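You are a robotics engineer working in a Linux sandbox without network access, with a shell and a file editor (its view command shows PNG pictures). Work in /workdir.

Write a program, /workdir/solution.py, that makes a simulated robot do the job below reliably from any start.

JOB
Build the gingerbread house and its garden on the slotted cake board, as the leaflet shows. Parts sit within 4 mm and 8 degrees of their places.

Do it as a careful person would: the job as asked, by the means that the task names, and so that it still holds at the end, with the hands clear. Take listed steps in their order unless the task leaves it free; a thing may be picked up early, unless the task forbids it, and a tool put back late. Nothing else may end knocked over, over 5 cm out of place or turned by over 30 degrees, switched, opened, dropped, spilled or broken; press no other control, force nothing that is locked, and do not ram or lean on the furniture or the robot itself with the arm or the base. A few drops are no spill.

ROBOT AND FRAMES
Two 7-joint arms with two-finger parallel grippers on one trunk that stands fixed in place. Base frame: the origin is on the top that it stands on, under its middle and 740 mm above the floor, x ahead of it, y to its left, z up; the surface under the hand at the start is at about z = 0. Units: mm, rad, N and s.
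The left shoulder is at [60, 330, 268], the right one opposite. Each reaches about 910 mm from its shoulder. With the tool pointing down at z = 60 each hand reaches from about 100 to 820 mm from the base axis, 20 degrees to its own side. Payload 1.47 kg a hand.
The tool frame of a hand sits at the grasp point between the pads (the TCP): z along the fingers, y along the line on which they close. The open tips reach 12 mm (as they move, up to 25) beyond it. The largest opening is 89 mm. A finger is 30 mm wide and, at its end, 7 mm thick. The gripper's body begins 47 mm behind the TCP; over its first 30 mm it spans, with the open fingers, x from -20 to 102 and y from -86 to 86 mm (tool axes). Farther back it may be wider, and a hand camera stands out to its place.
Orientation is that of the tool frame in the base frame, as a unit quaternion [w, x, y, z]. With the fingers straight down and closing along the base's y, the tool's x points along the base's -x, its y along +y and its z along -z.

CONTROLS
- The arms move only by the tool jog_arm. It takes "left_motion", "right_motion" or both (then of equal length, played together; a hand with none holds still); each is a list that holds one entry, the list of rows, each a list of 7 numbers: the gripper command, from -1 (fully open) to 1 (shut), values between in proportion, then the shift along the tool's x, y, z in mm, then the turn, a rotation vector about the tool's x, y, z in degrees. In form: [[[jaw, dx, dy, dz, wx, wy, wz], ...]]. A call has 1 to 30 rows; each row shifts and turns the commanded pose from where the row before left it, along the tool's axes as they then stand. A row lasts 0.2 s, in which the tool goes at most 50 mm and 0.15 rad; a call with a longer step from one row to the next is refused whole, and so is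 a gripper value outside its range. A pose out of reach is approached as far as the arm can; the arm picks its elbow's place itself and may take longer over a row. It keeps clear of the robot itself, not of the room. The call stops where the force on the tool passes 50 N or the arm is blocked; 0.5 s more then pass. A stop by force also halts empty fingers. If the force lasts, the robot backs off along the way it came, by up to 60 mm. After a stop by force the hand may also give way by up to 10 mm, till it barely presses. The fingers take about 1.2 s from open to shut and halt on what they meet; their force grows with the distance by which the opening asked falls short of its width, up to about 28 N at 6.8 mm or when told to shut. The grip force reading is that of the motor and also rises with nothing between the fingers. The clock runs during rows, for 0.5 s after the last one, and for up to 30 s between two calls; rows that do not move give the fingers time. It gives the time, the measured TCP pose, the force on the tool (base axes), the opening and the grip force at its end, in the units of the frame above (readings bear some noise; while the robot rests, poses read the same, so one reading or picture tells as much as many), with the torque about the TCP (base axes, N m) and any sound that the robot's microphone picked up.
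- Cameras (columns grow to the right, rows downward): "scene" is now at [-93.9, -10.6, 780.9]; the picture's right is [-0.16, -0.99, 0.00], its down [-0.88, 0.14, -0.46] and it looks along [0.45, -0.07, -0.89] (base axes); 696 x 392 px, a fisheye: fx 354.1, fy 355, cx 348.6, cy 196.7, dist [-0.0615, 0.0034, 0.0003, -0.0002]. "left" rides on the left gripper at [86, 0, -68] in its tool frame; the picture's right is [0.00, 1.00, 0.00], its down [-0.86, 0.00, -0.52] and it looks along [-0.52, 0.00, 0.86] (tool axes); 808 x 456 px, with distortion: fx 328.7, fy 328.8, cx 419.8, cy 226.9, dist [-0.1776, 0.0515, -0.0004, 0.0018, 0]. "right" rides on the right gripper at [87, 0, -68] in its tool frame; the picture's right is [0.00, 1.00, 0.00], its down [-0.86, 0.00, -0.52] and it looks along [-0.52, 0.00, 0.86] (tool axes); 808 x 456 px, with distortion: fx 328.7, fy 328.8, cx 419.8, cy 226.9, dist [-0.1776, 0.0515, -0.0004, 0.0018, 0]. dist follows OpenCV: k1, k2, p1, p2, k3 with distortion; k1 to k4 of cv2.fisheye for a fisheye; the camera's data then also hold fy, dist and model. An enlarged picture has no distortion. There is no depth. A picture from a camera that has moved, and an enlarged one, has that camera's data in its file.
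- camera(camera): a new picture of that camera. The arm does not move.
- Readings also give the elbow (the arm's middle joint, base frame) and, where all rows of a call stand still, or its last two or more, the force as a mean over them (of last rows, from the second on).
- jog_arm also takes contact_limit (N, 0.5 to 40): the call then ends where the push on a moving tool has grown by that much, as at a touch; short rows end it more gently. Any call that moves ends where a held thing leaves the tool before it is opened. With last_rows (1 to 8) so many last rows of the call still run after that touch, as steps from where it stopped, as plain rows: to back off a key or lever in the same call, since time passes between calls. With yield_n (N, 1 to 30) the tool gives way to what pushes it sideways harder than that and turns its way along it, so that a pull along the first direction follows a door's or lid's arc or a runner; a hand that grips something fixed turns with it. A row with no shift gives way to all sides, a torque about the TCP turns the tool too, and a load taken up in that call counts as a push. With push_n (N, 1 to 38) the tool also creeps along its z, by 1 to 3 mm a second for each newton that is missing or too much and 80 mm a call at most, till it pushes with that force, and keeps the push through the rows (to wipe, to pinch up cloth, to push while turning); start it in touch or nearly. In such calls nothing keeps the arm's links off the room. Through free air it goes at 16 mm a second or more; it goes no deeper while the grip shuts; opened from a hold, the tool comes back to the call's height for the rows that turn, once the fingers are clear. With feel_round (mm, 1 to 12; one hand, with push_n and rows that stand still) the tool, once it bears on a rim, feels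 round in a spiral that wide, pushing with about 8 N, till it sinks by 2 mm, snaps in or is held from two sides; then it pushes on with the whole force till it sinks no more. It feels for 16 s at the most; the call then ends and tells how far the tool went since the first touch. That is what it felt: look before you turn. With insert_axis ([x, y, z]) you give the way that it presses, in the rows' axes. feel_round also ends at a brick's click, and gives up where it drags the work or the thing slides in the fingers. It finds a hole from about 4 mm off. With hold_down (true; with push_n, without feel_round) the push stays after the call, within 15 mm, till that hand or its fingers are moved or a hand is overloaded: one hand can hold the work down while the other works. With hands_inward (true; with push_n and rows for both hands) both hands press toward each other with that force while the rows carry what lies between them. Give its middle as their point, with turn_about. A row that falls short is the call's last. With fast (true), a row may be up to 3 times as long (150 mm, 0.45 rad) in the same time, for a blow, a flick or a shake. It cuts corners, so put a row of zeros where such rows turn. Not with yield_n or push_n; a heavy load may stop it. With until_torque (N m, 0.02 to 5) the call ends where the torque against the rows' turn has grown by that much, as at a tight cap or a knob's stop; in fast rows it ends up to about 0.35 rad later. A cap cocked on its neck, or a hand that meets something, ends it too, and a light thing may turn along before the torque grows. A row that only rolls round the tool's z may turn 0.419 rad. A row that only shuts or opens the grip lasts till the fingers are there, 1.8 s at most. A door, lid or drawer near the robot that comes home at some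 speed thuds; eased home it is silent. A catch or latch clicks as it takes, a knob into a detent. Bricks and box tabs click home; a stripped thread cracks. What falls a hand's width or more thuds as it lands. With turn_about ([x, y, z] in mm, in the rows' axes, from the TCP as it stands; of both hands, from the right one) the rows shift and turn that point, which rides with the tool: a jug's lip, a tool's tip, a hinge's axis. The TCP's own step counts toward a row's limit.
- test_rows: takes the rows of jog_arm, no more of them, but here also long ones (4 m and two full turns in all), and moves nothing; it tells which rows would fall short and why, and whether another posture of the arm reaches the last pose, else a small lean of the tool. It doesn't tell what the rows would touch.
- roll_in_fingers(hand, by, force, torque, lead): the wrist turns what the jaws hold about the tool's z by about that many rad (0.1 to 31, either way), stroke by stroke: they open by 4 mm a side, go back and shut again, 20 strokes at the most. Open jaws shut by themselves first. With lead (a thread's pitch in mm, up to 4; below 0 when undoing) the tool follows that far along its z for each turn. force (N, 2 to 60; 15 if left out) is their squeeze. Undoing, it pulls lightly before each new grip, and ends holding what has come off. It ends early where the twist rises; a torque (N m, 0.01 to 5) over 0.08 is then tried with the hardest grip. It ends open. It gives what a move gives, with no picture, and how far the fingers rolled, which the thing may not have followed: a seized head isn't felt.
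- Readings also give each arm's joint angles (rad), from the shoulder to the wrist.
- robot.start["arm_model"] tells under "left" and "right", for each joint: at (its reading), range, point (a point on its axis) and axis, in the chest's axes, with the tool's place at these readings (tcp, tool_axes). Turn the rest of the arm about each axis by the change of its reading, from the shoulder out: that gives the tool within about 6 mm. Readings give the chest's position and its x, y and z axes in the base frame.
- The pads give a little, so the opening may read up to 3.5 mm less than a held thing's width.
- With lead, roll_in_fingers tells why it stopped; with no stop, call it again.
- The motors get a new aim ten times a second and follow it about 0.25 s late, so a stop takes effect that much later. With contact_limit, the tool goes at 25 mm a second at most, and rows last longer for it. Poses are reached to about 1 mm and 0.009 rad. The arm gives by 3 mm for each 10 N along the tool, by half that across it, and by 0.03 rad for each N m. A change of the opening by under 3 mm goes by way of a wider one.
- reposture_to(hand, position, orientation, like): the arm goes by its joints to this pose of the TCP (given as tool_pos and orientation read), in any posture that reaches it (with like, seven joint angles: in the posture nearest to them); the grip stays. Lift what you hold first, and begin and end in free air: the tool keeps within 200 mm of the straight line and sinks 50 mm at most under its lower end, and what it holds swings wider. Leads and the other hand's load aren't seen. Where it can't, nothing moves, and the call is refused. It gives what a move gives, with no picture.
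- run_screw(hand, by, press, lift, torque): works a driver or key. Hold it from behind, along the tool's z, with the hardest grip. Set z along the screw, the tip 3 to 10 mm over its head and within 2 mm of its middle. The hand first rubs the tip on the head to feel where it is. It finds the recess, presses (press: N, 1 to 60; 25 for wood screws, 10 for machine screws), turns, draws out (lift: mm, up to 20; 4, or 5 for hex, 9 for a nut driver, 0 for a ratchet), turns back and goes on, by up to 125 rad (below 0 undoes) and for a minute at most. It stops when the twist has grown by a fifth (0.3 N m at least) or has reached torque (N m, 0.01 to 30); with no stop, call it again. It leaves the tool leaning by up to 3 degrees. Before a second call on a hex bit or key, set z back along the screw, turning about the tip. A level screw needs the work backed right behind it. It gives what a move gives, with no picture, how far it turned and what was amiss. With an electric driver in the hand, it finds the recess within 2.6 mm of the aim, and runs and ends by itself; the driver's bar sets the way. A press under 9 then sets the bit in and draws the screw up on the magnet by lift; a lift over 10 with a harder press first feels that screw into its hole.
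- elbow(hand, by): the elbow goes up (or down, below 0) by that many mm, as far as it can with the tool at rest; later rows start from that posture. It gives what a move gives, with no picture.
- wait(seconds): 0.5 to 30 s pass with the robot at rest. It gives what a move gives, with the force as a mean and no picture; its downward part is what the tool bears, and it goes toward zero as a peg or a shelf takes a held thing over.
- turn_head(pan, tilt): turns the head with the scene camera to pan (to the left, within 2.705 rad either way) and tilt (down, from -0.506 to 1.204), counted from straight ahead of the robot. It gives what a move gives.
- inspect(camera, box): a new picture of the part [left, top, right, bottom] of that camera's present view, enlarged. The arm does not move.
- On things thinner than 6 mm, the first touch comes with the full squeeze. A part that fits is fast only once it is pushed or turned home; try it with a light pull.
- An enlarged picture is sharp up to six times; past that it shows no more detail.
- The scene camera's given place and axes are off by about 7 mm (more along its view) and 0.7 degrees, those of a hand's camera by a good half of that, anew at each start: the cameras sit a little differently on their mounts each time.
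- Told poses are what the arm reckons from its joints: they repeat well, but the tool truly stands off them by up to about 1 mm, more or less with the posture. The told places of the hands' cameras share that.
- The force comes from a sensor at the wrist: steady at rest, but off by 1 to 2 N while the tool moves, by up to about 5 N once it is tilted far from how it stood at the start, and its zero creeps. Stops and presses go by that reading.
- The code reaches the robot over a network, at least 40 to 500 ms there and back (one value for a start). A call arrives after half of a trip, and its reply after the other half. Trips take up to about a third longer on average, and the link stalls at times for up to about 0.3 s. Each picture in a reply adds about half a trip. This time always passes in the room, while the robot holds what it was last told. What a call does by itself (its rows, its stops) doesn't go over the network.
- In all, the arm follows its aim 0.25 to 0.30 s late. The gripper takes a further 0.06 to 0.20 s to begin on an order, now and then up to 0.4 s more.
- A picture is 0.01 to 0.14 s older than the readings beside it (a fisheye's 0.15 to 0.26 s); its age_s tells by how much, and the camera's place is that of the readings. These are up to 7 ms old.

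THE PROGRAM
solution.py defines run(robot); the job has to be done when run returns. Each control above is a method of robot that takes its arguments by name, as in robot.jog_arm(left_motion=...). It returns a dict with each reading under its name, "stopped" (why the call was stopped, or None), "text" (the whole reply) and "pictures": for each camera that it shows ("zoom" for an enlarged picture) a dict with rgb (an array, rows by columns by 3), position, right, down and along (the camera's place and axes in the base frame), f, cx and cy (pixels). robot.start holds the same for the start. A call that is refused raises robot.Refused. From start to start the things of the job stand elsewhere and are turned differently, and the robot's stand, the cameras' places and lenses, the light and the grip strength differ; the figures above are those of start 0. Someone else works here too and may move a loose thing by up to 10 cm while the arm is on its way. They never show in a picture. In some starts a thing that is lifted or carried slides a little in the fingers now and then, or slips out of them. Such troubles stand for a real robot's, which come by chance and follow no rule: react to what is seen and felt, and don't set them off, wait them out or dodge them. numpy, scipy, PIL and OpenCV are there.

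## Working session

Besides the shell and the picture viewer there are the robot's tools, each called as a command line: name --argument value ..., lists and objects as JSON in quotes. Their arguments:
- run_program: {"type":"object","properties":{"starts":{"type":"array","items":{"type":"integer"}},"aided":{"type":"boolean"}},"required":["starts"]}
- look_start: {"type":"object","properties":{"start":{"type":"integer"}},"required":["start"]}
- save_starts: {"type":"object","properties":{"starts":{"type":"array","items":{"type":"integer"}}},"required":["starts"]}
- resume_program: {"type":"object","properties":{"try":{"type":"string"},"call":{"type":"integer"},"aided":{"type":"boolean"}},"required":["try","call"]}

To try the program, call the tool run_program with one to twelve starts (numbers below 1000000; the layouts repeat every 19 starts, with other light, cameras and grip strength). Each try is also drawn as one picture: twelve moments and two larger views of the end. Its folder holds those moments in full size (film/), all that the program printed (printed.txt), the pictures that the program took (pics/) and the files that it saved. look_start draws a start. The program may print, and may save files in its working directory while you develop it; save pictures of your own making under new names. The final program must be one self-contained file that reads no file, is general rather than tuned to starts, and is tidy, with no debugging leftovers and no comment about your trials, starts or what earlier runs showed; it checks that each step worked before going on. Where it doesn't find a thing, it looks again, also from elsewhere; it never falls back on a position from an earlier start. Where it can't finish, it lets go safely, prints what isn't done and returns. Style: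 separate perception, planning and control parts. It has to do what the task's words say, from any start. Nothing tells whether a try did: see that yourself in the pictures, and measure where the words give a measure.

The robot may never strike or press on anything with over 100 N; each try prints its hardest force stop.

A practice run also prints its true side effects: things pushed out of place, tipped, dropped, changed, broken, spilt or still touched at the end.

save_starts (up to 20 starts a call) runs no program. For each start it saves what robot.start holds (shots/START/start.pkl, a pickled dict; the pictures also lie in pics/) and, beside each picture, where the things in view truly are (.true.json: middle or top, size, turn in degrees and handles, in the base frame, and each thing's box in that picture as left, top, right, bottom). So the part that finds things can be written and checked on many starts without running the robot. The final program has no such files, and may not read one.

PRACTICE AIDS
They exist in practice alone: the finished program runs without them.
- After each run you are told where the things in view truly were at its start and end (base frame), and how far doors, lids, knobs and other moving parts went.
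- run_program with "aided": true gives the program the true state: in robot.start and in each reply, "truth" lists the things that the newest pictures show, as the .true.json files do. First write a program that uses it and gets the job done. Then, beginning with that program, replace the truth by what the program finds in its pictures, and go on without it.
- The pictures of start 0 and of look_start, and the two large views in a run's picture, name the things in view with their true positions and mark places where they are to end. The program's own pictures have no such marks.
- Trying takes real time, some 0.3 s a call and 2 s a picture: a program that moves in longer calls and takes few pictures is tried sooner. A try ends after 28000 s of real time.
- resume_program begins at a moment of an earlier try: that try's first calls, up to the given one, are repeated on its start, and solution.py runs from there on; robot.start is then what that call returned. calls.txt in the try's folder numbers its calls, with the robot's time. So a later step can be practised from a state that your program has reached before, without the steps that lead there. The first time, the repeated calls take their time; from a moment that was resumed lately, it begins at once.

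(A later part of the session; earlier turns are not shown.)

```bash
cd /workdir; wc -l src/*.py; cat src/g_build.py
```

```text
  156 src/a_geometry.py
  126 src/b_kit.py
  265 src/c_edges.py
  383 src/d_find.py
  330 src/e_plan.py
  130 src/f_control.py
  329 src/g_build.py
   99 src/z_dev.py
 1818 total


# ============================================================================
# Control: the work, step by step
# ============================================================================

TOUCH, FIRM = 3.0, 7.0  # contact limits: on the way to a seat, and inside its slot
SEATED = 3.7  # a part that is no higher than this over its seat drops home when it is let go
NUDGES = (0, 0, 0.7, -0.7, 1.2, -1.2)  # across the slot, try after try
ATTEMPTS = 5
AROUND = [(0, 0)] + [point[:2] for point in circle(7, 0, 6)]  # where a close look searches for a part
GLANCES = ((420, 40, 0), (500, 200, 0), (500, -150, 0))  # where the head looks for the board
STANDS = ((20, 220), (20, 220), (-50, 300), (50, 170))  # where the hands look down, from the board's middle


class Builder:
    def __init__(self, robot):
        readings = dict(robot.start)
        self.arms = {side: Arm(robot, side, readings) for side in SIGNS}
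        self.eyes = Eyes(robot, self.arms)
        self.scene = Scene()

    # ---- getting about ----

    def other(self, arm):
        return self.arms["left" if arm.side == "right" else "right"]

    def travel(self, arm, goal):
        stopped = arm.move(*route(self.scene, arm.aim, goal, arm.side, max(arm.asked, 20), arm.load))
        note("travel", arm.side, goal[:3, 3], lean_and_yaw(goal, arm.side)[1], "miss", arm.miss, apart(arm.tool, goal)[1],  # DEV
             "stretch", stretch(goal, arm.side), "elbow", arm.readings[arm.side + "_elbow"], arm.joints[:3], stopped)  # DEV
        if stopped or apart(arm.tool, goal)[0] > 6:
            raise Trouble(f"the {arm.side} arm did not get through ({stopped})")

    def watch(self, arm, target, distance=420):
        """Brings an idle arm to its side of the board, with its camera on a target."""
        goal = viewpoint(target, distance, 270 * SIGNS[arm.side], 45)
        arm.asked = FULL_OPENING
        if apart(arm.aim, goal)[0] > 40:
            self.travel(arm, goal)

    def make_room(self, arm, part, seat):
        """Has the other arm watch a seat from beyond all the places that this one has to pass."""
        places = arm.aim, part.pose, seat, self.scene.board.pose @ flat(y=110 * SIGNS[arm.side])
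        farthest = min((T[1, 3] for T in places), key=lambda y: y * SIGNS[arm.side])
        self.watch(self.other(arm), (seat[0, 3], farthest, 50), 560 if part.name == "roof panel" else 420)

    def innermost_first(self):
        return sorted(self.arms.values(), key=lambda arm: (arm.aim - self.scene.board.pose)[1, 3] * SIGNS[arm.side])

    # ---- looking ----

    def overlook(self, turn):
        """Views from high over both sides of the table, from another stand at each turn, and the head's."""
        centre, (x, y) = self.scene.board.pose[:3, 3], STANDS[turn % len(STANDS)]
        for arm in self.innermost_first():
            arm.asked = FULL_OPENING
            self.travel(arm, viewpoint(centre + (x, y * SIGNS[arm.side], 0), 430, 180 * SIGNS[arm.side], 78))
        views = {side: self.eyes.look(side) for side in SIGNS}
        return {**views, "scene": self.eyes.zoom("scene", centre + (-60, 250, 0), 1000)}

    def find_table_top(self):
        """Finds the board and the leaflet roughly, with the head."""
        for ahead in GLANCES:
            self.eyes.face(ahead)
            head = self.eyes.look("scene")
            board = find_board(head)
            if board is not None:
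                self.scene.board.pose = board
                self.scene.locate_leaflet(head)
                return head
            for arm in self.innermost_first():
                self.watch(arm, ahead[:1] + (0, 50), 520)
        raise Trouble("the board was not found")

    def survey(self, turn):
        """Finds the things on the table and calibrates the cameras."""
        scene, eyes = self.scene, self.eyes
        head = self.find_table_top()
        centre = scene.board.pose[:3, 3]
        for arm in self.arms.values():
            arm.unwind()
        views = []
        for arm in self.innermost_first()[::-1]:
            self.watch(self.other(arm), centre)
            self.travel(arm, viewpoint(centre + (10, 0, 0), 260, 95 * SIGNS[arm.side], 62))
            views += [eyes.look(arm.side), eyes.zoom(self.other(arm).side, centre, 420)]
        overviews = self.overlook(turn)
        views += [overviews[side] for side in SIGNS] + eyes.zoom_all(centre, 440)
        if not eyes.calibrate(views, scene):
            raise Trouble("the board was not seen well")
        for view in (head, overviews["scene"]):
            eyes.correct(view)
        scene.locate_leaflet(head)
        for side in SIGNS:
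            scene.locate_tray(side, [overviews[side], overviews["scene"]])
        for kind in GUMDROPS:
            scene.locate_gumdrop(kind, list(overviews.values()), eyes.zoom_all)
        checkpoint(self, "survey", [*overviews.values(), head] + views)  # DEV
        if len(scene.trays) < len(SIGNS):
            raise Trouble("a tray was not found")
        if scene.leaflet is None and turn == 0:
            raise Trouble("the leaflet was not found")

    def take_stock(self, step, turn):
        """Looks over the table again for the part of a step."""
        scene, part = self.scene, part_for(self.scene, step)
        overviews = self.overlook(turn)
        views = list(overviews.values())
        if not scene.locate_board(views):
            raise Trouble("the board was not found")
        for side in SIGNS:
            scene.locate_tray(side, [overviews[side], overviews["scene"]])
        if step.kind in GUMDROPS:
            found = scene.locate_gumdrop(step.kind, views, self.eyes.zoom_all)
            checkpoint(self, "stock " + step.kind, views)  # DEV
        else:
            side = "left" if part.middle[1] > scene.board.middle[1] else "right"
            views = [self.eyes.zoom(camera, part.middle, 520) for camera in (side, "scene")]
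            before = part.pose  # DEV
            found = scene.locate_part(part, views)
            report(self, "stock", part, before, views)  # DEV
        if not found:
            raise Trouble("it was not found")

    def spot(self, arm, part, shifts, spread, least):
        """Fits a part that is about to be taken in the hand's own view, starting from some shifts of it."""
        views = [self.eyes.look(arm.side)]
        before = part.pose
        quality = self.scene.best_fit(part, views, [before @ flat(*shift) for shift in shifts], spread)
        report(self, "pre", part, before, views)  # DEV
        if quality < least:
            part.pose = before
            raise Trouble("it is not where it was")

    def look_round(self, arm, part):
        """Views of a part from three sides, set right by the board, and the tool's pose as they have it."""
        views = [self.eyes.look(arm.side)]
        views += [self.eyes.zoom(camera, part.middle, 340) for camera in ("scene", self.other(arm).side)]
        on_camera = inverse(views[0].pose) @ arm.tool
        fits = self.scene.register(views)
        if fits < SEEN and self.scene.board.covers(part.middle):
            if not self.scene.locate_board([self.eyes.look("scene"), self.eyes.look(self.other(arm).side)]):
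                raise Trouble("the board is not where it was")
        note("fits", fits, "drift", twist_of(inverse(arm.tool) @ views[0].pose @ on_camera), "w", arm.opening, arm.squeeze)  # DEV
        return views, views[0].pose @ on_camera

    def measure(self, arm):
        """Finds the held part, which may have slid down in the fingers. Gives its pose on the tool as that is told."""
        part = arm.load
        views, tool = self.look_round(arm, part)
        held = tool @ arm.in_hand
        spread = (1, 0.8, 4, 0.6, 5, 5 if part.name == "roof panel" else 0.6)
        guesses = [held @ flat(z=-slide) for slide in (0, 9, 18)]
        quality = self.scene.best_fit(part, views, guesses, spread, (6, 3, 1.5, 1.2), inverse(arm.in_hand) @ flat(z=12))
        report(self, "held", part, held, views)  # DEV
        if quality < SEEN or not arm.holds:
            raise Trouble("it was not seen in the hand")
        arm.in_hand = inverse(tool) @ part.pose
        return inverse(arm.tool) @ part.pose

    def check(self, part, arm, anchor, on_anchor):
        """Makes sure that a part is at its seat."""
        part.pose = anchor.pose @ on_anchor
        views, _ = self.look_round(arm, part)
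        part.pose = seat = anchor.pose @ on_anchor
        if part.name in GUMDROPS:
            quality = self.scene.size_up(part, views)
        else:
            quality = self.scene.refit(part, views, (2, 2, 2, 2, 2, 3), (4, 2, 1.2, 1.2))
        report(self, "placed", part, seat, views)  # DEV
        distance, angle = np.linalg.norm(part.middle - part.at(seat).middle), apart(part.pose, seat)[1]
        if quality < SEEN or distance > 3.3 or angle > 5.2:
            raise Trouble("it does not sit in its place")

    # ---- handling ----

    def approach(self, part, step, seat):
        """Plans a step, brings the hand over the part and looks at it from there."""
        spread = (3, 3, 0.3, 0.1, 0.1, 0.1) if step.kind in GUMDROPS else (2, 2, 0.3, 1, 0.3, 2)
        for _ in range(3):
            plan = plan_step(self.scene, part, step, seat)
            if plan is None:
                raise Trouble("it is out of reach")
            note("plan", plan.side, "grip", twist_of(plan.grip @ POINTING_DOWN), "open", plan.opening, "cost", plan.cost)  # DEV
            arm = self.arms[plan.side]
            part.pose = expected = part.pose @ plan.pick_turn
            self.make_room(arm, part, seat)
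            if arm.wound:
                self.watch(arm, self.scene.board.middle)
                arm.straighten()
            arm.asked = plan.opening
            self.travel(arm, part.pose @ flat(z=overlap(part) + 35) @ plan.grip)
            self.make_room(arm, part, seat)
            self.spot(arm, part, AROUND, spread, 0.45)
            if apart(expected, part.pose)[0] < 3.5:
                break
        return plan

    def pick(self, arm, part, plan, least):
        """Takes the part and lifts it a little."""
        goal = part.pose @ plan.grip
        arm.move(part.pose @ flat(z=overlap(part) + 8) @ plan.grip)
        stopped = arm.move(goal, step=5, contact_limit=TOUCH)
        note("down", stopped and "STOPPED", arm.tool[:3, 3] - goal[:3, 3], arm.force)  # DEV
        if stopped and apart(arm.tool, goal)[0] > 3:
            raise Trouble("the fingers met something")
        self.spot(arm, part, AROUND[:1], (1.5, 1.5, 0.3, 0.1, 0.1, 0.1), least)
        arm.centre_on(part.pose @ plan.grip)
        if not arm.grip(HOLDS[part.name]):
            raise Trouble("the fingers closed on nothing")
        x, _, z = (plan.grip @ inverse(arm.tool) @ part.pose)[:3, 3]
        arm.load, arm.in_hand = part, inverse(plan.grip) @ flat(x, 0, z)
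        if arm.move(moved(arm.aim, 12 * part.pose[:3, 2]), step=4) or not arm.holds:
            raise Trouble("it did not come along")

    def hover(self, arm, step, anchor, on_anchor):
        """Brings the held part over a seat on another body and measures it there."""
        for _ in range(3):
            seat = anchor.pose @ on_anchor
            goal = way_in(step, seat)[0] @ inverse(arm.in_hand)
            if max(apart(arm.aim, goal)) > 8:
                self.travel(arm, goal)
            on_tool = self.measure(arm)
            if apart(seat, anchor.pose @ on_anchor)[0] < 8:
                return on_tool
        raise Trouble("its seat does not keep still")

    def lower(self, arm, step, anchor, on_anchor):
        """Lowers the held part into a seat on another body; where it sticks, it is drawn out for another try."""
        part = arm.load
        for nudge in NUDGES:
            on_tool = self.hover(arm, step, anchor, on_anchor)
            seat = anchor.pose @ on_anchor
            way = [T @ inverse(on_tool) for T in way_in(step, seat @ flat(y=nudge))]
            stopped = arm.follow(arm.path(way[:1], 4, 3) + way[1:], contact_limit=TOUCH)
            note("lower", stopped and "STOPPED", arm.tool[:3, 3] - way[-1][:3, 3], arm.force, "w", arm.opening)  # DEV
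            if arm.holds and 3 < (arm.tool @ on_tool - seat)[2, 3] < step.entry - 1:
                stopped = arm.move(raised(arm.aim, way[-1][2, 3] - arm.aim[2, 3]), step=1.5, contact_limit=FIRM)
                note("push", stopped and "STOPPED", arm.tool[:3, 3] - way[-1][:3, 3], arm.force, "w", arm.opening)  # DEV
            if not arm.holds:
                raise Trouble("it slipped out")
            if (arm.tool @ on_tool - seat)[2, 3] < SEATED:
                self.measure(arm)
                if (part.box() - part.at(seat).box())[:, 2].max() < SEATED + 1.3:
                    return
            reached = np.argmin([sum(apart(arm.aim, T)) for T in way])
            arm.move(*way[:reached][::-2], way[0])
        raise Trouble("it does not go into its seat")

    def put_back(self, arm, step, home):
        """Returns the held part to where it stood, or at least sets it down."""
        try:
            self.lower(arm, step, arm.load.at(home), np.eye(4))
        except Trouble:
            if arm.holds:
                arm.move(raised(arm.aim, -arm.load.box()[:, 2].min()), step=5, contact_limit=TOUCH)

    def let_go(self, arm, part):
        """Opens the fingers a little and draws them off a part."""
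        arm.load = None
        arm.open_to(max(arm.asked, HOLDS[part.name].width + RELEASE_GAP))
        clear = moved(arm.aim, part.pose[:3, 2] * (overlap(part) + 5))
        arm.follow(arm.path([clear], 10) + [raised(clear, 30)])

    def carry(self, part, step, turn):
        """Takes a part to the seat of a step and lets it go. Gives the arm, and the seat as a pose on another body."""
        anchor, on_anchor = seat_of(self.scene, step)
        plan = self.approach(part, step, anchor.pose @ on_anchor)
        arm, home, on_anchor = self.arms[plan.side], part.pose, on_anchor @ plan.seat_turn
        try:
            self.pick(arm, part, plan, SEEN if turn else 0.45)
            if step.kind == "roof panel":  # it is carried level, so that it would land with its knob up
                seat = anchor.pose @ on_anchor
                self.travel(arm, flat(*seat[:3, 3] + (0, 0, 65), yaw_of(seat)) @ plan.grip)
            self.lower(arm, step, anchor, on_anchor)
        except Trouble:
            checkpoint(self, "trouble%d" % STEPS_DONE(self), [self.eyes.look(c) for c in ("left", "right", "scene")])  # DEV
            if arm.holds:
                self.put_back(arm, step, home)
            raise
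        finally:
            self.let_go(arm, part)
        return arm, anchor, on_anchor

    def build(self, step, turn):
        """One attempt at a step. All but the first begin with a new look over the table."""
        if turn or part_for(self.scene, step) is None:
            self.take_stock(step, turn)
        for _ in range(3):
            part = part_for(self.scene, step)
            if part.name not in LYING:
                return self.check(part, *self.carry(part, step, turn))
            self.carry(part, righting_step(self.scene, part), turn)
            self.take_stock(step, turn)
        raise Trouble("it lies on its side")

    def stand_clear(self):
        for arm in self.innermost_first():
            with contextlib.suppress(Trouble):
                self.watch(arm, self.scene.board.middle, 520)


def persist(action, *arguments):
    """Repeats an action, which is told the number of its turn, till it goes through."""
    for turn in range(ATTEMPTS - 1):
        try:  # DEV
            return action(*arguments, turn)  # DEV
        except Trouble as trouble:  # DEV
            note("RETRY", trouble, loud=True)  # DEV
            continue  # DEV
        with contextlib.suppress(Trouble):
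            return action(*arguments, turn)
    return action(*arguments, ATTEMPTS - 1)


def run(robot):
    builder = Builder(robot)
    to_do = list(STEPS)
    try:
        persist(builder.survey)
        while to_do:
            note("=====", to_do[0].kind, builder.arms["left"].readings["time"])  # DEV
            persist(builder.build, to_do[0])
            to_do.pop(0)
        print("The house and its garden are built.")
    except Trouble as trouble:
        print(f"Stopped at the {to_do[0].kind}: {trouble}. Not done: {', '.join(step.kind for step in to_do)}.")
    builder.stand_clear()
```

```bash
cd /workdir; awk -v pat="heart" '/^=====/{on=($0~pat)} on' runs/043_start245/log.txt | grep -v "^fits\|^aside\|guess\|other" | cut -c1-220
```

```text
===== heart 241.70
plan left grip [-0.   0.  47.2  0.  -0.   0. ] open 25.00 cost 0.86
travel right [ 500.52 -342.47  301.77] -270.00 miss [-0.02 -0.43  0.43] 0.34 stretch 461.36 elbow [81.1, -327.1, 565.0] [-0.36 -0.11  0.19] None
travel left [475.17 254.88 108.5 ] 89.93 miss [-0.37 -0.88 -0.7 ] 0.15 stretch 356.80 elbow [140.9, 424.1, 537.9] [ 1.85 -0.38 -1.65] None
pre#21 [-0.29 -0.1  -0.02 -0.04 -0.02  0.41] agree [(0.78, 66)] truth-est [-0.2  0.4  0.2] yaw -0.3 tilt 0
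down None [-0.13  0.43 -0.49] [-0.4  0.5  0.2]
pre#22 [ 0.41  0.22  0.09 -0.    0.   -0.03] agree [(0.78, 66)] truth-est [-0.   0.   0.1] yaw -0.3 tilt 0
grip 7.00 7.50 0.20 0.10 [0.  0.3 0.1]
grip 6.92 7.20 0.10 0.40 [0.1 0.5 0.1]
grip 6.85 6.90 1.30 2.00 [0.1 0.6 0.1]
grip 6.77 7.50 0.00 0.10 [0.  0.1 0.1]
grip 6.69 7.20 0.10 0.10 [-0.2  0.3  0.1]
grip 6.62 7.20 1.20 0.30 [-0.1  0.4  0.2]
grip 6.54 6.90 2.00 2.80 [0.  0.3 0.3]
travel left [ 500.54 -146.36   93.62] 92.25 miss [-2.64 53.46 66.68] 0.35 stretch 577.43 elbow [337.9, 300.0, 370.9] [ 3.06 -1.21 -1.6 ] None
travel left [475.24 254.01  85.91] 90.35 miss [  23.36 -346.41   82.39] 2.10 stretch 352.02 elbow [334.0, 297.8, 381.0] [ 3.06 -1.17 -1.62] None
RETRY the left arm did not get through (None)
travel left [504.7  142.46 328.05] 180.00 miss [ -3.1  -20.86   5.35] 1.18 stretch 432.19 elbow [207.1, 477.9, 480.1] [ 2.13 -0.85 -1.1 ] None
RETRY the left arm did not get through (None)
travel left [434.7  222.46 328.05] 180.00 miss [ -2.9  -11.56   2.15] 1.06 stretch 361.54 elbow [146.1, 561.1, 435.0] [ 1.77 -1.09 -0.81] None
RETRY the left arm did not get through (None)
travel right [ 534.7  -247.54  328.05] -180.00 miss [ 0.6  -0.06 -0.55] 0.33 stretch 426.11 elbow [38.0, -312.0, 564.1] [-0.12 -0.25  0.29] None
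travel left [534.7   92.46 328.05] 180.00 miss [ 0.8  -4.36  1.35] 1.22 stretch 472.92 elbow [231.0, 439.9, 486.0] [ 2.32 -0.79 -1.28] None
settle [464.85 204.58] -0.05 0.82 from [465.11 204.89]
settle [ 458.95 -359.33] 0.17 0.81 from [ 458.91 -359.02]
candidate [496.58 -91.02  12.  ] 84 0.59
candidate [496.58 -94.02  12.  ] 102 0.50
candidate [499.58 -91.02  12.  ] 66 0.40
stock#24 [-86.63  -4.69  -7.23  -0.86   0.3    0.88] agree [(0.69, 84), (0.82, 16)] truth-est [-0.1 -0.5 -1.1] yaw 0.4 tilt 0
plan left grip [-0.   0.  47.2  0.  -0.   0. ] open 25.00 cost 307.14
travel right [ 500.52 -342.47  301.77] -270.00 miss [ 0.08 -0.03  0.53] 0.30 stretch 461.36 elbow [80.0, -328.1, 564.9] [-0.33 -0.11  0.17] None
travel left [454.81 119.13 263.27] 270.00 miss [-1.01 -3.83 -0.37] 0.68 stretch 415.13 elbow [176.0, 497.1, 486.0] [ 1.93 -0.8  -1.22] None
straighten left [ 1.93 -0.8  -1.22  2.13 -0.61  1.21  2.54] [ 0.86 -0.19 -0.43  2.16  0.16  1.05  1.94] (np.float64(0.5385164807134959), np.float64(0.11420059871580654)) 2.20 None
travel left [496.73 -91.12 117.81] 91.62 miss [ 0.47 -0.28 -0.31] 0.23 stretch 535.66 elbow [194.9, 182.1, 488.1] [ 0.86  0.56 -0.11] None
pre#25 [-0.92  0.19 -0.05  0.84 -0.04  0.93] agree [(0.81, 47)] truth-est [-0.2  0.4 -1.1] yaw -0.6 tilt 0
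down STOPPED [ 0.11 -0.2  17.22] [-0.1  0.6  0.2]
RETRY the fingers met something
travel left [504.7  142.46 328.05] 180.00 miss [-0.8  -0.06 -0.95] 0.23 stretch 432.19 elbow [55.8, 354.0, 564.8] [ 0.77 -0.24 -0.28] None
travel right [ 504.7  -297.54  328.05] -180.00 miss [ 0.2   0.04 -0.15] 0.15 stretch 397.88 elbow [3.0, -315.1, 560.1] [-0.11 -0.37  0.17] None
settle [464.84 204.64] -0.09 0.80 from [464.85 204.58]
settle [ 458.79 -359.23] 0.11 0.78 from [ 458.95 -359.33]
candidate [496.23 -94.4   12.  ] 96 0.75
candidate [496.23 -94.4   12.  ] 114 0.50
candidate [493.23 -73.4   12.  ] 102 0.39
stock#27 [ 0.34  0.32 -1.57  0.57  0.24  0.74] agree [(0.7, 77), (0.82, 16)] truth-est [-0.1 -0.   0.5] yaw -1.3 tilt 0
plan right grip [16.1   0.   43.96  0.   30.    0.  ] open 25.00 cost 207.49
travel left [500.52 104.5  301.77] 270.00 miss [ 0.08 -0.    0.03] 0.25 stretch 476.38 elbow [102.0, 315.0, 562.1] [ 0.65 -0.03 -0.27] None
travel right [ 499.69 -107.36  113.08] -86.84 miss [0.41 0.56 0.52] 0.29 stretch 387.77 elbow [164.9, -302.9, 545.1] [0.2  0.2  0.11] None
pre#28 [ 0.24  0.26 -0.02 -0.13  0.01 -0.92] agree [(0.94, 62)] truth-est [-0.4  0.2  0.5] yaw -0.4 tilt 0
down None [-0.04  0.7   0.33] [-1.5 -0.3  0.3]
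pre#29 [ 0.01  0.01  0.01 -0.   -0.   -0.01] agree [(0.94, 62)] truth-est [-0.5  0.2  0.5] yaw -0.4 tilt 0
grip 7.00 7.50 0.00 0.00 [-1.4 -0.3  0.3]
grip 6.92 7.20 0.10 0.00 [-1.4 -0.5  0.4]
grip 6.85 6.90 1.90 1.70 [-1.3 -0.7  0.4]
travel right [ 501.13 -161.21   91.3 ] -87.75 miss [-0.13 -0.59 -0.5 ] 0.36 stretch 373.90 elbow [171.1, -313.1, 543.9] [0.12 0.21 0.07] None
held#30 [-0.41 -0.57  0.19  0.01  0.1   0.1 ] agree [(0.86, 23), (0.92, 57), (0.88, 28)] truth-est [ 0.5 -0.  -0.5] yaw -0.0 tilt 1
lower None [-0.07  0.02  0.09] [-1.4 -0.6  0.1] w 6.90
held#31 [ 0.03 -0.12  0.32 -0.44  0.3  -0.02] agree [(0.86, 23), (0.88, 26), (0.71, 15)] truth-est [ 0.2 -0.2 -0.4] yaw -0.1 tilt 1
placed#32 [-0.64 -1.37  0.98 -2.14  0.56  0.61] agree [(0.87, 41), (0.89, 70), (0.86, 37)] truth-est [ 1.   0.4 -0.5] yaw -0.8 tilt 0
```

```bash
cd /workdir; cat src/f_control.py; cat src/e_plan.py
```

```text
# ============================================================================
# Control: the two arms
# ============================================================================

FULL_OPENING = 88.9


class Trouble(Exception):
    """Something did not go as planned."""


class Arm:
    """One arm. It keeps the pose that it was last told (aim), the newest readings, and its load's pose in the hand."""

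    def __init__(self, robot, side, readings):
        self.robot, self.side, self.readings = robot, side, readings
        self.aim, self.asked = self.tool, FULL_OPENING
        self.load, self.in_hand = None, None

    @property
    def tool(self):
        w, x, y, z = self.readings[self.side + "_orientation"]
        return pose(self.readings[self.side + "_tool_pos"], Rotation.from_quat([x, y, z, w]).as_rotvec(degrees=True))

    @property
    def joints(self):
        return np.array(self.readings[self.side + "_joint angles"], float)

    @property
    def wound(self):
        """As the arm works, two of its shoulder joints wind up against each other and the elbow sinks."""
        return abs(self.joints[2]) > 0.7

    @property
    def opening(self):
        return self.readings[self.side + "_width"]

    @property
    def force(self):
        return np.array(self.readings[self.side + "_contact_force"], float)

    @property
    def squeeze(self):
        return self.readings[self.side + "_grip_force"]

    @property
    def holds(self):
        return self.load is not None and self.squeeze > 0.8

    def body(self):
        """The hand and the arm's links as they stand, for what they hide."""
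        tool, shoulder = self.tool, SHOULDER * (1, SIGNS[self.side], 1)
        elbow, wrist = np.array(self.readings[self.side + "_elbow"]), shoulder + wrist_of(tool, self.side)
        joints = [*apply(inverse(tool), [shoulder, elbow + (0, 0, 55), wrist + (0, 0, 30)]), (0, 0, -247), (0, 0, -165)]
        links = [rod(a, b, 48, "shell") for a, b in zip(joints, joints[1:])]
        return Body(gripper_shape(round(self.opening)) + links, tool)

    def path(self, goals, step=45.0, swing=8.0):
        return [T for start, goal in zip([self.aim] + goals, goals) if max(apart(start, goal)) > 0.01
                for T in tool_path(start, goal, self.side, step, swing)]

    def follow(self, path, **options):
        """Goes through the poses, one a row. Gives the reason if it was stopped."""
        jaw = float(np.clip(1 - 2 * self.asked / FULL_OPENING, -1, 1))
        rows = [[jaw] + twist_of(inverse(a) @ b).tolist() for a, b in zip([self.aim] + path, path)]
        stopped = None
        for first in range(0, len(rows), 30):
            try:
                self.readings.update(self.robot.jog_arm(**{self.side + "_motion": [rows[first:first + 30]]}, **options))
            except self.robot.Refused as refusal:
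                raise Trouble(f"a move was refused ({refusal})") from refusal
            stopped = self.readings["stopped"]
            self.aim = self.tool if stopped else path[:first + 30][-1]
            if stopped:
                break
        self.miss = self.tool[:3, 3] - self.aim[:3, 3]  # DEV
        if np.linalg.norm(self.force) < 3:  # the arm's own aim drifts from the sum of the rows
            miss = twist_of(inverse(self.aim) @ self.tool)
            self.aim = self.aim @ pose(0.5 * miss[:3], 0.1 * miss[3:])
        if self.load:
            self.load.pose = self.aim @ self.in_hand
        if stopped and "left the tool" in stopped:
            self.load = None
        return stopped

    def move(self, *goals, step=45.0, swing=8.0, **options):
        return self.follow(self.path(list(goals), step, swing), **options)

    def unwind(self):
        """Rolls the hand a little toward the middle of the wrist's range."""
        roll = SIGNS[self.side] * np.clip(np.degrees(self.joints[6]), -44, 44)
        self.follow([self.aim @ flat(yaw=roll * k / 2) for k in (1, 2)])

    def straighten(self):
        """Brings the elbow back over the line from the shoulder to the wrist. The hand needs free air around it."""
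        like = np.clip(self.joints * (1, 0, 0, 1, 0, 1, 1) + (self.joints[2], 0, 0, 0, 0, 0, 0), -3, 3)
        before = self.joints, self.tool, self.readings["time"]  # DEV
        with contextlib.suppress(self.robot.Refused):
            self.readings.update(self.robot.reposture_to(
                hand=self.side, position=self.readings[self.side + "_tool_pos"],
                orientation=self.readings[self.side + "_orientation"], like=like.tolist()))
        note("straighten", self.side, before[0], self.joints, apart(before[1], self.tool), self.readings["time"] - before[2], self.readings["stopped"])  # DEV
        self.aim = self.tool

    def open_to(self, width):
        self.asked = width
        self.follow([self.aim])

    def centre_on(self, goal):
        """Makes up for a miss along the line on which the fingers close, so that both touch at once."""
        for _ in range(3):
            aside = (inverse(self.tool) @ goal)[1, 3]
            note("aside", aside)  # DEV
            if abs(aside) < 0.4:
                break
            self.move(self.aim @ flat(y=0.8 * aside))

    def grip(self, hold):
        """Closes a little farther each time till the fingers bear: a hard squeeze dents sweets and breaks cookies."""
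        for width in np.linspace(hold.loosest, hold.tightest, 18):
            self.open_to(width)
            at_once = self.squeeze
            self.readings.update(self.robot.wait(seconds=0.5))
            note("grip", self.asked, self.opening, self.squeeze, at_once, self.force)  # DEV
            if min(at_once, self.squeeze) > 1.5:
                return True
            self.open_to(hold.width + 6)
        return False


# ============================================================================
# Planning: the order of work, grips and routes
# ============================================================================

POINTING_DOWN = pose(turn=(0, 180, 0))
HAND_CAMERA, HAND_SIGHT = np.array([86.5, 0, -68]), np.array([-0.5165, 0, 0.8563])
SHOULDER = np.array([60.0, 330.0, 268.0])
UPPER_ARM, FOREARM = 297.7, 351.2
REAR = -120.0

# A step: the kind of part, its seat on the board, the heights over the seat at which it
# starts to meet something, and the hand that is meant to do it.
Step = namedtuple("Step", "kind seat entry side")
# How a kind is held: the height of the fingertips on it, its width there, and the range of openings to ask for.
Hold = namedtuple("Hold", "height width loosest tightest")
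# A way to do a step: grip is the tool's pose on the part, which counts as turned where it waits and at its seat.
Plan = namedtuple("Plan", "side grip opening pick_turn seat_turn cost")


def roof_seat(sign):
    """A roof panel lies on the gables' slopes, with its lower edge in their notches."""
    return HOUSE @ pose((0, sign * NOTCH[0], NOTCH[1]), (-sign * PITCH, 0, 0)) @ flat(y=-sign * 41)


TREES, TREE_TOP = [SLOTS["right tree"][0], SLOTS["left tree"][0]], flat(0, 0, 12, 90)
STEPS = [Step("window gable", HOUSE @ flat(-46.5, 0, 0, 90), 10.3, "right"),
         Step("door gable", HOUSE @ flat(46.5, 0, 0, 90), 10.3, "right"),
         *[Step("side wall", HOUSE @ flat(0, y), 10.3, "right") for y in (-51.5, 51.5)],
         *[Step(kind, SLOTS[kind][0], 9, "left") for kind in ("heart", "door")],
         *[Step("roof panel", roof_seat(sign), 4, "right") for sign in (1, -1)],
         Step("peppermint stick", HOUSE @ flat(0, 0, 114.5), 3, "left"),
         *[Step("tree foot", seat, 9, "left") for seat in TREES],
         *[Step("tree top", seat @ TREE_TOP, 50, "left") for seat in TREES],
         *[Step("fence", SLOTS[name][0], 9, "left") for name in ("right fence", "left fence")],
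         *[Step(kind, RINGS[paint], 5.3, "left") for kind, paint in GUMDROPS.items()]]

HOLDS = {kind: Hold(height, THICKNESS, 7.0, 5.7) for kind, height in (
    ("window gable", 68), ("door gable", 68), ("side wall", 32), ("heart", 23), ("door", 28), ("tree foot", 34),
    ("tree top", 55), ("fence", 17))}
HOLDS.update({"roof panel": Hold(8, 20, 17.2, 16), "peppermint stick": Hold(-3, 12, 11.1, 9.3),
              **{kind: Hold(5, 17.5, 16.55, 14.6) for kind in GUMDROPS},
              **{kind: Hold(5, 17.8, 16.8, 14.8) for kind in LYING}})
# A lying gumdrop that is let go like this, on the rim of its base, drops upright.
TIPPED_UP = flat(7.8) @ pose(turn=(0, 28, 0)) @ flat(-7.8) @ inverse(ON_ITS_SIDE)
RELEASE_GAP = 9.0
HOVER, DROP = 26.0, 0.5
HEADROOM = 30.0  # under a carried part, which may slide down in the fingers


def part_for(scene, step):
    """The part that is set aside for a step; at first the nearest free one of its kind is chosen."""
    parts = [part for part in scene.parts if part.name.endswith(step.kind) and (part.step is None or part.step is step)]
    if not parts:
        return None
    part = min(parts, key=lambda part: (part.step is None, apart(part.pose, scene.board.pose @ step.seat)[0]))
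    part.step = step
    return part


def seat_of(scene, step):
    """The body that a step's part is set on, and its pose on that."""
    if step.kind != "tree top":
        return scene.board, step.seat
    feet = [part for part in scene.parts if part.name == "tree foot"]
    return min(feet, key=lambda foot: apart(foot.pose, scene.board.pose @ step.seat)[0]), TREE_TOP


def overlap(part):
    """How far the fingers reach down over a part."""
    return part.high[2] - HOLDS[part.name].height


def tool_pose(xyz, yaw, pitch=0.0):
    """Tool pose with the fingers down; at yaw 180 the hand's camera is on the side away from the robot."""
    return flat(*xyz, yaw) @ POINTING_DOWN @ pose(turn=(0, pitch, 0))


def viewpoint(target, distance, yaw, elevation):
    """Tool pose whose camera looks down at a target."""
    T = tool_pose((0, 0, 0), yaw, elevation - 58.9)
    return moved(T, np.asarray(target) - apply(T, HAND_CAMERA + distance * HAND_SIGHT))


def easy_yaw(T, side):
    """The yaw at which the wrist is in the middle of its range: the camera faces away from the shoulder."""
    return np.degrees(np.arctan2(T[1, 3] - SIGNS[side] * SHOULDER[1], T[0, 3] - SHOULDER[0])) + 180 * SIGNS[side]


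def lean_and_yaw(T, side):
    """A tool pose's lean (rotation vector) and its yaw within the wrist's range."""
    axis = np.cross([0, 0, -1], T[:3, 2])
    lean = unit(axis) * np.degrees(np.arctan2(np.linalg.norm(axis), -T[2, 2]))
    middle = easy_yaw(T, side)
    return lean, middle + wrap(yaw_of(pose(turn=-lean) @ T @ POINTING_DOWN) - middle)


def tool_path(start, goal, side, step=45.0, swing=8.0):
    """Poses along a straight line, in steps of at most so many mm and degrees."""
    a, b = (np.hstack([T[:3, 3], *lean_and_yaw(T, side)]) for T in (start, goal))
    count = int(np.ceil(max(np.linalg.norm((b - a)[:3]) / step, np.linalg.norm((b - a)[3:]) / swing, 1)))
    return [pose(at[:3], at[3:6]) @ flat(yaw=at[6]) @ POINTING_DOWN for at in np.linspace(a, b, count + 1)[1:]]


def wrist_of(T, side):
    """The way from the shoulder to the wrist for a tool pose."""
    way = apply(T, (0, 0, -247)) - SHOULDER * (1, SIGNS[side], 1)
    return way - 76 * unit(way - (way @ T[:3, 2]) * T[:3, 2])


def stretch(T, side):
    return np.linalg.norm(wrist_of(T, side))


def arm_line(T, side):
    """Points along the upper arm and the forearm for a tool pose, with the elbow up."""
    wrist = wrist_of(T, side)
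    reach, ahead = np.linalg.norm(wrist), unit(wrist)
    up = unit((0, 0, 1) - ahead[2] * ahead)
    bend = np.arccos(np.clip((UPPER_ARM ** 2 + reach ** 2 - FOREARM ** 2) / (2 * UPPER_ARM * reach), -1, 1))
    arm_end, elbow = (UPPER_ARM * (np.cos(angle) * ahead + np.sin(angle) * up) for angle in (bend + 0.178, bend))
    return np.vstack([np.linspace(0, arm_end, 10), np.linspace(elbow, wrist, 10)]) + SHOULDER * (1, SIGNS[side], 1)


def overhang(T, side):
    """How far the elbow swings out behind the robot, where the cameras do not look."""
    return max(REAR - arm_line(T, side)[:, 0].min(), 0)


def leaflet_room(T, side, leaflet):
    """The gap between the arm and the leaflet's upper edge."""
    if leaflet is None:
        return np.inf
    local = apply(inverse(leaflet.pose), arm_line(T, side))
    return np.linalg.norm(local - np.clip(local, (-35, -212, 0), (-35, 212, leaflet.high[2])), axis=1).min() - 58


@functools.lru_cache(maxsize=None)
def hand_boxes(opening):
    """The hand's half on the side of the tool's +y, as the low and high corners of boxes."""
    tip, pad = fingertip_reach(opening), opening / 2
    finger = [[(-15, pad, -47), (15, pad + 7, tip)], [(-9, pad, -47), (9, pad + 13.5, tip - 11)],
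              [(-15.5, pad, -47), (15.5, pad + 17, -11)]]
    links = [[(-half, 0, -70), (half, pad + y, z)]
             for half, y, z in ((9, 23, -17), (13, 30, -24), (13, 39, -30), (8, 50, -37))]
    body = [[(-23, 0, -77), (28, 54, -46)], [(-31, 0, -110), (33, 54, -70)], [(-39, 0, -200), (39, 56, -105)]]
    back, camera = [(-56, 0, -124), (-30, 17, -81)], [(30, 0, -128), (108, 14, -65)]
    return np.array(finger + links + body + [back, camera])


def clearance(T, opening, points, heights=(0,)):
    """The least distance from some points to the hand, as that is raised to some heights."""
    local = apply(inverse(T), np.vstack([points - (0, 0, z) for z in heights]))
    local[:, 1] = np.abs(local[:, 1])
    low, high = hand_boxes(opening).transpose(1, 2, 0)[..., None]
    gaps = [np.maximum(np.maximum(a - x, x - b), 0) for a, b, x in zip(low, high, local.T)]
    return np.sqrt(sum(gap * gap for gap in gaps).min(initial=1e4))


def obstacles_near(scene, place, but):
    """The topmost points around a place: of the board, whose rims may come 3 mm nearer, and of the rest."""
    def topmost(points):
        points = points[np.argsort(-points[:, 2])]
        points = points[np.unique(points[:, :2] // 2.5, axis=0, return_index=True)[1]]
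        reach = np.clip(45 + 1.5 * (points[:, 2] - place[2]), 45, 150)
        return points[np.linalg.norm(points[:, :2] - place[:2], axis=1) < reach]

    return [topmost(scene.board.points() - (0, 0, 3)),
            topmost(np.vstack([body.points() for body in scene.bodies(but) if body is not scene.board]))]


def tipped(kind, at):
    return kind in LYING and at[2, 2] < 0.9


def turns_of(kind, at):
    """The turns of a part at a pose that make no difference."""
    if tipped(kind, at):
        return [inverse(TIPPED_UP) @ flat(yaw=yaw) @ TIPPED_UP for yaw in range(0, 360, 15)]
    if kind in LYING:
        return [np.eye(4)]
    return [flat(yaw=yaw) for yaw in range(0, 360, 15 if kind in GUMDROPS else 180)]


def grips_of(kind, seat):
    """Tool poses on a part that is bound for a seat, each with a cost."""
    hold = HOLDS[kind]
    leans, shifts, spins, rise = range(-30, 31, 5), (0, -4, 4), (0,), 0
    per_degree = 0.6 if kind == "roof panel" else 0.2  # leaning fingers cover less of the knob
    if kind == "fence":
        shifts, rise = (0, -7, 7), 10
    elif kind in GUMDROPS:
        shifts, rise = (0, -4, 4, -7, 7), 9
    elif kind in LYING:
        shifts, spins, rise = (0,), (0, 180), 9
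    elif kind == "roof panel":
        leans, shifts, spins, rise = range(-20, 21, 5), (0,), (0, 45, -45), 13
    elif kind == "peppermint stick":
        leans, shifts = (0,), (0, -12, 12, -24, 24)
    options = itertools.product(leans, shifts, spins)
    if tipped(kind, seat):  # the wrist leans toward the dome, and about as far the other way at the seat
        options = (30, 0, 0), (-30, 0, 180)
    for lean, shift, spin in options:
        height = hold.height + rise * abs(np.sin(np.radians(lean)))
        cost = abs(lean) * per_degree + abs(shift) / 2 + abs(spin) / 45
        if kind in GUMDROPS:  # the pads should reach down past the dome
            cost += 10 * max(height + shift * np.tan(np.radians(lean)) - 11, 0)
        yield tool_pose((shift, 0, height), spin, lean) @ flat(z=-fingertip_reach(hold.width)), cost


def posture_cost(T, side):
    """How awkward a tool pose is for an arm; infinite where it is out of range."""
    reach, twist = stretch(raised(T, 50), side), abs(lean_and_yaw(T, side)[1] - easy_yaw(T, side))
    if reach > UPPER_ARM + FOREARM - 10 or twist > 140:
        return np.inf
    return max(reach - 595, 0) ** 2 / 150 + max(220 - reach, 0) / 4 + (twist / 100) ** 2


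def best_turn(scene, at, kind, grip, side, opening, obstacles, limit):
    """The best of a part's turns for a hand that comes straight down on it, with its cost."""
    best = np.inf, None
    options = [(posture_cost(at @ turn @ grip, side), turn) for turn in turns_of(kind, at)]
    for cost, turn in sorted(options, key=lambda option: option[0]):
        T = at @ turn @ grip
        for (points, weight), (width, heights) in itertools.product(
                zip(obstacles, (0.6, 1.8)), ((HOLDS[kind].width, (1.5,)), (opening, (0, 12, 30)))):
            if cost < min(best[0], limit):
                room = clearance(T, width, points, heights)
                cost += weight * (max(8 / (room + 0.1) - 0.8, 0) + max(6 - room, 0))
        if cost < min(best[0], limit):
            room = leaflet_room(T, side, scene.leaflet)
            cost += max(25 - room, 0) ** 2 / 15 if room > -15 else np.inf
            best = min(best, (cost, turn), key=lambda option: option[0])
    return best


def plan_step(scene, part, step, seat):
    """The cheapest way to take a part to its seat, or None."""
    kind, width = step.kind, HOLDS[step.kind].width
    at_pick, at_seat = (obstacles_near(scene, T[:3, 3], part) for T in (part.pose, seat))
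    options = [(cost + 25 * (side != step.side), side, grip) for grip, cost in grips_of(kind, seat) for side in SIGNS]
    best = Plan(None, None, None, None, None, np.inf)
    for cost, side, grip in sorted(options, key=lambda option: option[0]):
        if cost >= best.cost:
            break
        seat_cost, seat_turn = best_turn(scene, seat, kind, grip, side, width + RELEASE_GAP, at_seat, best.cost - cost)
        for opening, so_far in ((width + 18, cost + seat_cost), (width + 10, cost + seat_cost + 2)):
            if so_far < best.cost:
                pick_cost, turn = best_turn(scene, part.pose, kind, grip, side, opening, at_pick, best.cost - so_far)
                if so_far + pick_cost < best.cost:
                    best = Plan(side, grip, opening, turn, seat_turn, so_far + pick_cost)
    return best if best.side else None


def free_place(scene, part):
    """The nearest pose on level ground that has room around it."""
    others = scene.bodies(part)
    places = level_grid(0, part.middle[:2], (300, 300)).reshape(-1, 3)
    places = places[~np.any([body.covers(places) for body in others if body.name or body is scene.leaflet], 0)]
    room = cKDTree(np.vstack([body.points()[:, :2] for body in others])).query(places[:, :2])[0]
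    place = places[np.argmin(np.linalg.norm(places - part.middle, axis=1) + 20 * np.maximum(36 - room, 0))]
    return flat(*place[:2], scene.ground(place))


def righting_step(scene, part):
    """A step that tips a lying gumdrop up at a free place, or lays it there so that there is room to do so."""
    def step_to(seat):
        return Step(part.name, inverse(scene.board.pose) @ seat, 2, part.step.side)

    place, home, costs = free_place(scene, part), part.pose, []
    starts = [place @ flat(yaw=yaw) for yaw in range(0, 360, 45)]
    for part.pose in starts + [home]:
        plan = plan_step(scene, part, step_to(place @ TIPPED_UP), place @ TIPPED_UP)
        costs.append(plan.cost if plan else np.inf)
    note("righting", place[:3, 3], np.array(costs))  # DEV
    return step_to(place @ TIPPED_UP if costs[-1] < min(costs) + 30 else starts[np.argmin(costs)])


def way_in(step, seat):
    """A part's poses from its hover down to its seat, closer together where it meets something."""
    def down(T, high, low, entries):
        heights = [high]
        while heights[-1] > low:
            gap = min(abs(heights[-1] - entry) for entry in entries)
            heights.append(max(heights[-1] - np.clip(gap / 2 - 0.5, 1, 5), low))
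        return [raised(T, z) for z in heights]

    if step.kind == "side wall":  # askew, it passes between the gables with room to spare
        squaring = [seat @ flat(z=18, yaw=yaw) for yaw in range(18, 0, -3)]
        return down(seat @ flat(yaw=22), 60 + HOVER, 18, (0,)) + squaring + down(seat, 18, DROP, (step.entry,))
    if step.kind in GUMDROPS:  # the fingers stay over the ring
        return down(seat, step.entry + 2 * HOVER, 1.8, (step.entry,))
    return down(seat, step.entry + HOVER, DROP, (step.entry, 25) if step.kind == "tree top" else (step.entry,))


def hop(start, goal, side, outline, things):
    """Waypoints up, over and down that keep some points of the tool clear of the things below."""
    things_by_place = cKDTree(things[:, :2])
    path, levels = [start] + tool_path(start, goal, side, 15, 7), []
    for T in path:
        swept = apply(T, outline)
        pairs = cKDTree(swept[:, :2]).sparse_distance_matrix(things_by_place, 22, output_type="ndarray")
        depth = (things[pairs["j"], 2] - swept[pairs["i"], 2]).max(initial=-swept[:, 2].min())
        levels.append(T[2, 3] + max(depth + HEADROOM, 0))
    # The way is a string pulled taut over these levels.
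    waypoints, k = [raised(start, levels[0] - start[2, 3])], 0
    while k < len(path) - 1:
        k = max(range(k + 1, len(path)), key=lambda j: (levels[j] - levels[k] + 1e-6 * (j - k) ** 2) / (j - k))
        waypoints.append(raised(path[k], levels[k] - path[k][2, 3]))
    return waypoints + [goal]


def route(scene, start, goal, side, opening, load=None):
    """Waypoints for the hand and its load. Close to the arm's foot they lead outward before they rise."""
    corners = np.array([corner for box in hand_boxes(opening)
                        for corner in itertools.product(*np.linspace(*box, 3).T[:2], box[1:, 2])])
    outline = np.vstack([corners, corners * (1, -1, 1)])
    if load is not None:
        outline = np.vstack([outline, apply(inverse(start), load.points()[::5])])
    things = np.vstack([body.points()[::3] for body in scene.bodies(load)])
    near = min(start, goal, key=lambda T: stretch(T, side))
    options = []
    for detour in [[]] + [[moved(near, apply(flat(yaw=SIGNS[side] * yaw), (160, 0, 0)))] for yaw in (0, 25, 50, 75)]:
        stops = [start, *detour, goal]
        waypoints = [T for a, b in zip(stops, stops[1:]) for T in hop(a, b, side, outline, things)]
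        options.append((max(overhang(T, side) for T in waypoints), waypoints))
        if options[-1][0] == 0:
            break
    return min(options, key=lambda option: option[0])[1]
```

```bash
cd /workdir; grep -n "travel left\|straighten\|=====" runs/043_start245/log.txt | cut -c1-200 | head -40; cat t6.py
```

```text
3:travel left [ 471.43 -116.21  157.  ] 95.00 miss [-0.73 -0.49 -0.9 ] 0.43 stretch 537.07 elbow [168.1, 176.9, 498.9] [ 1.03  0.51 -0.26] None
4:travel left [458.   119.67 251.77] 270.00 miss [ 0.1   0.53 -0.17] 0.19 stretch 411.37 elbow [79.0, 354.9, 564.0] [ 1.02 -0.18 -0.6 ] None
7:travel left [507.9  143.   328.05] 180.00 miss [ 0.2   0.   -0.05] 0.01 stretch 434.20 elbow [71.8, 373.0, 561.9] [ 1.12 -0.26 -0.6 ] None
34:===== window gable 31.20
36:travel left [358.38 115.34 301.77] 270.00 miss [0.02 0.16 0.23] 0.09 stretch 371.11 elbow [13.9, 425.1, 546.1] [ 0.94 -0.52 -0.36] None
60:===== door gable 93.40
62:travel left [451.31 119.   301.77] 270.00 miss [0.59 0.6  0.13] 0.25 stretch 434.75 elbow [68.0, 361.1, 564.1] [ 0.94 -0.22 -0.5 ] None
85:===== side wall 140.20
87:travel left [406.87 120.26 301.77] 270.00 miss [0.03 0.34 0.33] 0.25 stretch 402.21 elbow [41.0, 398.0, 557.0] [ 0.96 -0.39 -0.45] None
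89:travel left [406.87  65.71 301.77] 270.00 miss [-0.07 -0.41  0.03] 0.09 stretch 420.24 elbow [59.0, 367.8, 563.0] [ 0.99 -0.27 -0.39] None
113:===== side wall 197.60
115:travel left [402.82 168.63 301.77] 270.00 miss [0.28 0.67 0.23] 0.07 stretch 388.23 elbow [21.0, 419.0, 548.9] [ 0.9  -0.48 -0.49] None
139:===== heart 241.70
142:travel left [475.17 254.88 108.5 ] 89.93 miss [-0.37 -0.88 -0.7 ] 0.15 stretch 356.80 elbow [140.9, 424.1, 537.9] [ 1.85 -0.38 -1.65] None
156:travel left [ 500.54 -146.36   93.62] 92.25 miss [-2.64 53.46 66.68] 0.35 stretch 577.43 elbow [337.9, 300.0, 370.9] [ 3.06 -1.21 -1.6 ] None
157:travel left [475.24 254.01  85.91] 90.35 miss [  23.36 -346.41   82.39] 2.10 stretch 352.02 elbow [334.0, 297.8, 381.0] [ 3.06 -1.17 -1.62] None
159:travel left [504.7  142.46 328.05] 180.00 miss [ -3.1  -20.86   5.35] 1.18 stretch 432.19 elbow [207.1, 477.9, 480.1] [ 2.13 -0.85 -1.1 ] None
161:travel left [434.7  222.46 328.05] 180.00 miss [ -2.9  -11.56   2.15] 1.06 stretch 361.54 elbow [146.1, 561.1, 435.0] [ 1.77 -1.09 -0.81] None
164:travel left [534.7   92.46 328.05] 180.00 miss [ 0.8  -4.36  1.35] 1.22 stretch 472.92 elbow [231.0, 439.9, 486.0] [ 2.32 -0.79 -1.28] None
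177:travel left [454.81 119.13 263.27] 270.00 miss [-1.01 -3.83 -0.37] 0.68 stretch 415.13 elbow [176.0, 497.1, 486.0] [ 1.93 -0.8  -1.22] None
178:straighten left [ 1.93 -0.8  -1.22  2.13 -0.61  1.21  2.54] [ 0.86 -0.19 -0.43  2.16  0.16  1.05  1.94] (np.float64(0.5385164807134959), np.float64(0.11420059871580654)) 2.20 None
179:travel left [496.73 -91.12 117.81] 91.62 miss [ 0.47 -0.28 -0.31] 0.23 stretch 535.66 elbow [194.9, 182.1, 488.1] [ 0.86  0.56 -0.11] None
184:travel left [504.7  142.46 328.05] 180.00 miss [-0.8  -0.06 -0.95] 0.23 stretch 432.19 elbow [55.8, 354.0, 564.8] [ 0.77 -0.24 -0.28] None
197:travel left [500.52 104.5  301.77] 270.00 miss [ 0.08 -0.    0.03] 0.25 stretch 476.38 elbow [102.0, 315.0, 562.1] [ 0.65 -0.03 -0.27] None
218:===== door 379.40
221:travel left [474.75 150.42 110.84] 89.91 miss [ 0.45 -1.02 -0.54] 0.19 stretch 405.43 elbow [142.9, 275.1, 549.0] [ 0.72  0.17 -0.26] None
241:travel left [481.69 -50.57  98.29] 207.25 miss [0.51 0.37 0.01] 0.25 stretch 514.83 elbow [188.8, 186.0, 494.0] [ 0.92  0.54 -0.29] None
251:===== roof panel 437.00
253:travel left [403.55 249.03 400.77] 270.00 miss [-0.55 -1.33 -0.27] 0.11 stretch 456.29 elbow [3.0, 418.9, 546.0] [ 0.76 -0.51 -0.49] None
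277:===== roof panel 472.40
280:travel left [406.14 183.3  400.77] 270.00 miss [-1.34  1.3   0.33] 0.11 stretch 461.63 elbow [18.1, 401.1, 554.3] [ 0.78 -0.44 -0.4 ] None
305:===== peppermint stick 508.40
308:travel left [522.84 204.54  82.45] 89.91 miss [ 0.06 -0.24  0.45] 0.15 stretch 408.19 elbow [163.0, 242.0, 532.9] [ 0.96  0.33 -0.71] None
318:travel left [406.94 -79.42 177.11] 182.25 miss [-0.44  1.02 -0.71] 0.22 stretch 486.38 elbow [92.1, 185.8, 526.9] [ 1.62  0.39 -0.86] None
328:===== tree foot 543.50
331:travel left [454.81 119.13 263.27] 270.00 miss [-0.31 -0.03 -0.17] 0.25 stretch 415.13 elbow [99.9, 404.8, 553.0] [ 1.51 -0.34 -1.01] None
332:straighten left [ 1.51 -0.34 -1.01  2.16 -0.09  1.05  2.12] [ 0.62 -0.17 -0.22  2.15  0.21  1.07  1.88] (np.float64(0.7071067811865721), np.float64(0.19824431408860613)) 2.00 None
333:travel left [384.75 154.77 125.5 ] 89.91 miss [ 0.35  0.03 -0.3 ] 0.24 stretch 311.09 elbow [70.0, 346.0, 565.3] [ 0.84 -0.18 -0.35] None
344:travel left [ 444.06 -185.99  105.53] 92.25 miss [ 0.24 -0.51  0.57] 0.18 stretch 573.49 elbow [181.9, 132.0, 453.0] [ 1.06  0.72 -0.18] None
354:===== tree foot 595.40
import pickle,sys,numpy as np
d=pickle.load(open('runs/'+sys.argv[1]+'/tape.pkl','rb'))
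a,b=int(sys.argv[2]),int(sys.argv[3])
for i,(n,kw,r) in list(enumerate(d['tape']))[a:b]:
    s='left' if 'left_motion' in kw else 'right' if 'right_motion' in kw else None
    if s: last=s
    print(i,n,s or kw, r.get('time'), *( [len(kw[s+'_motion'][0]),r[s+'_tool_pos'],r[s+'_contact_force'],r[s+'_width'],r[s+'_grip_force']] if s else []),r.get('stopped') or '')
```

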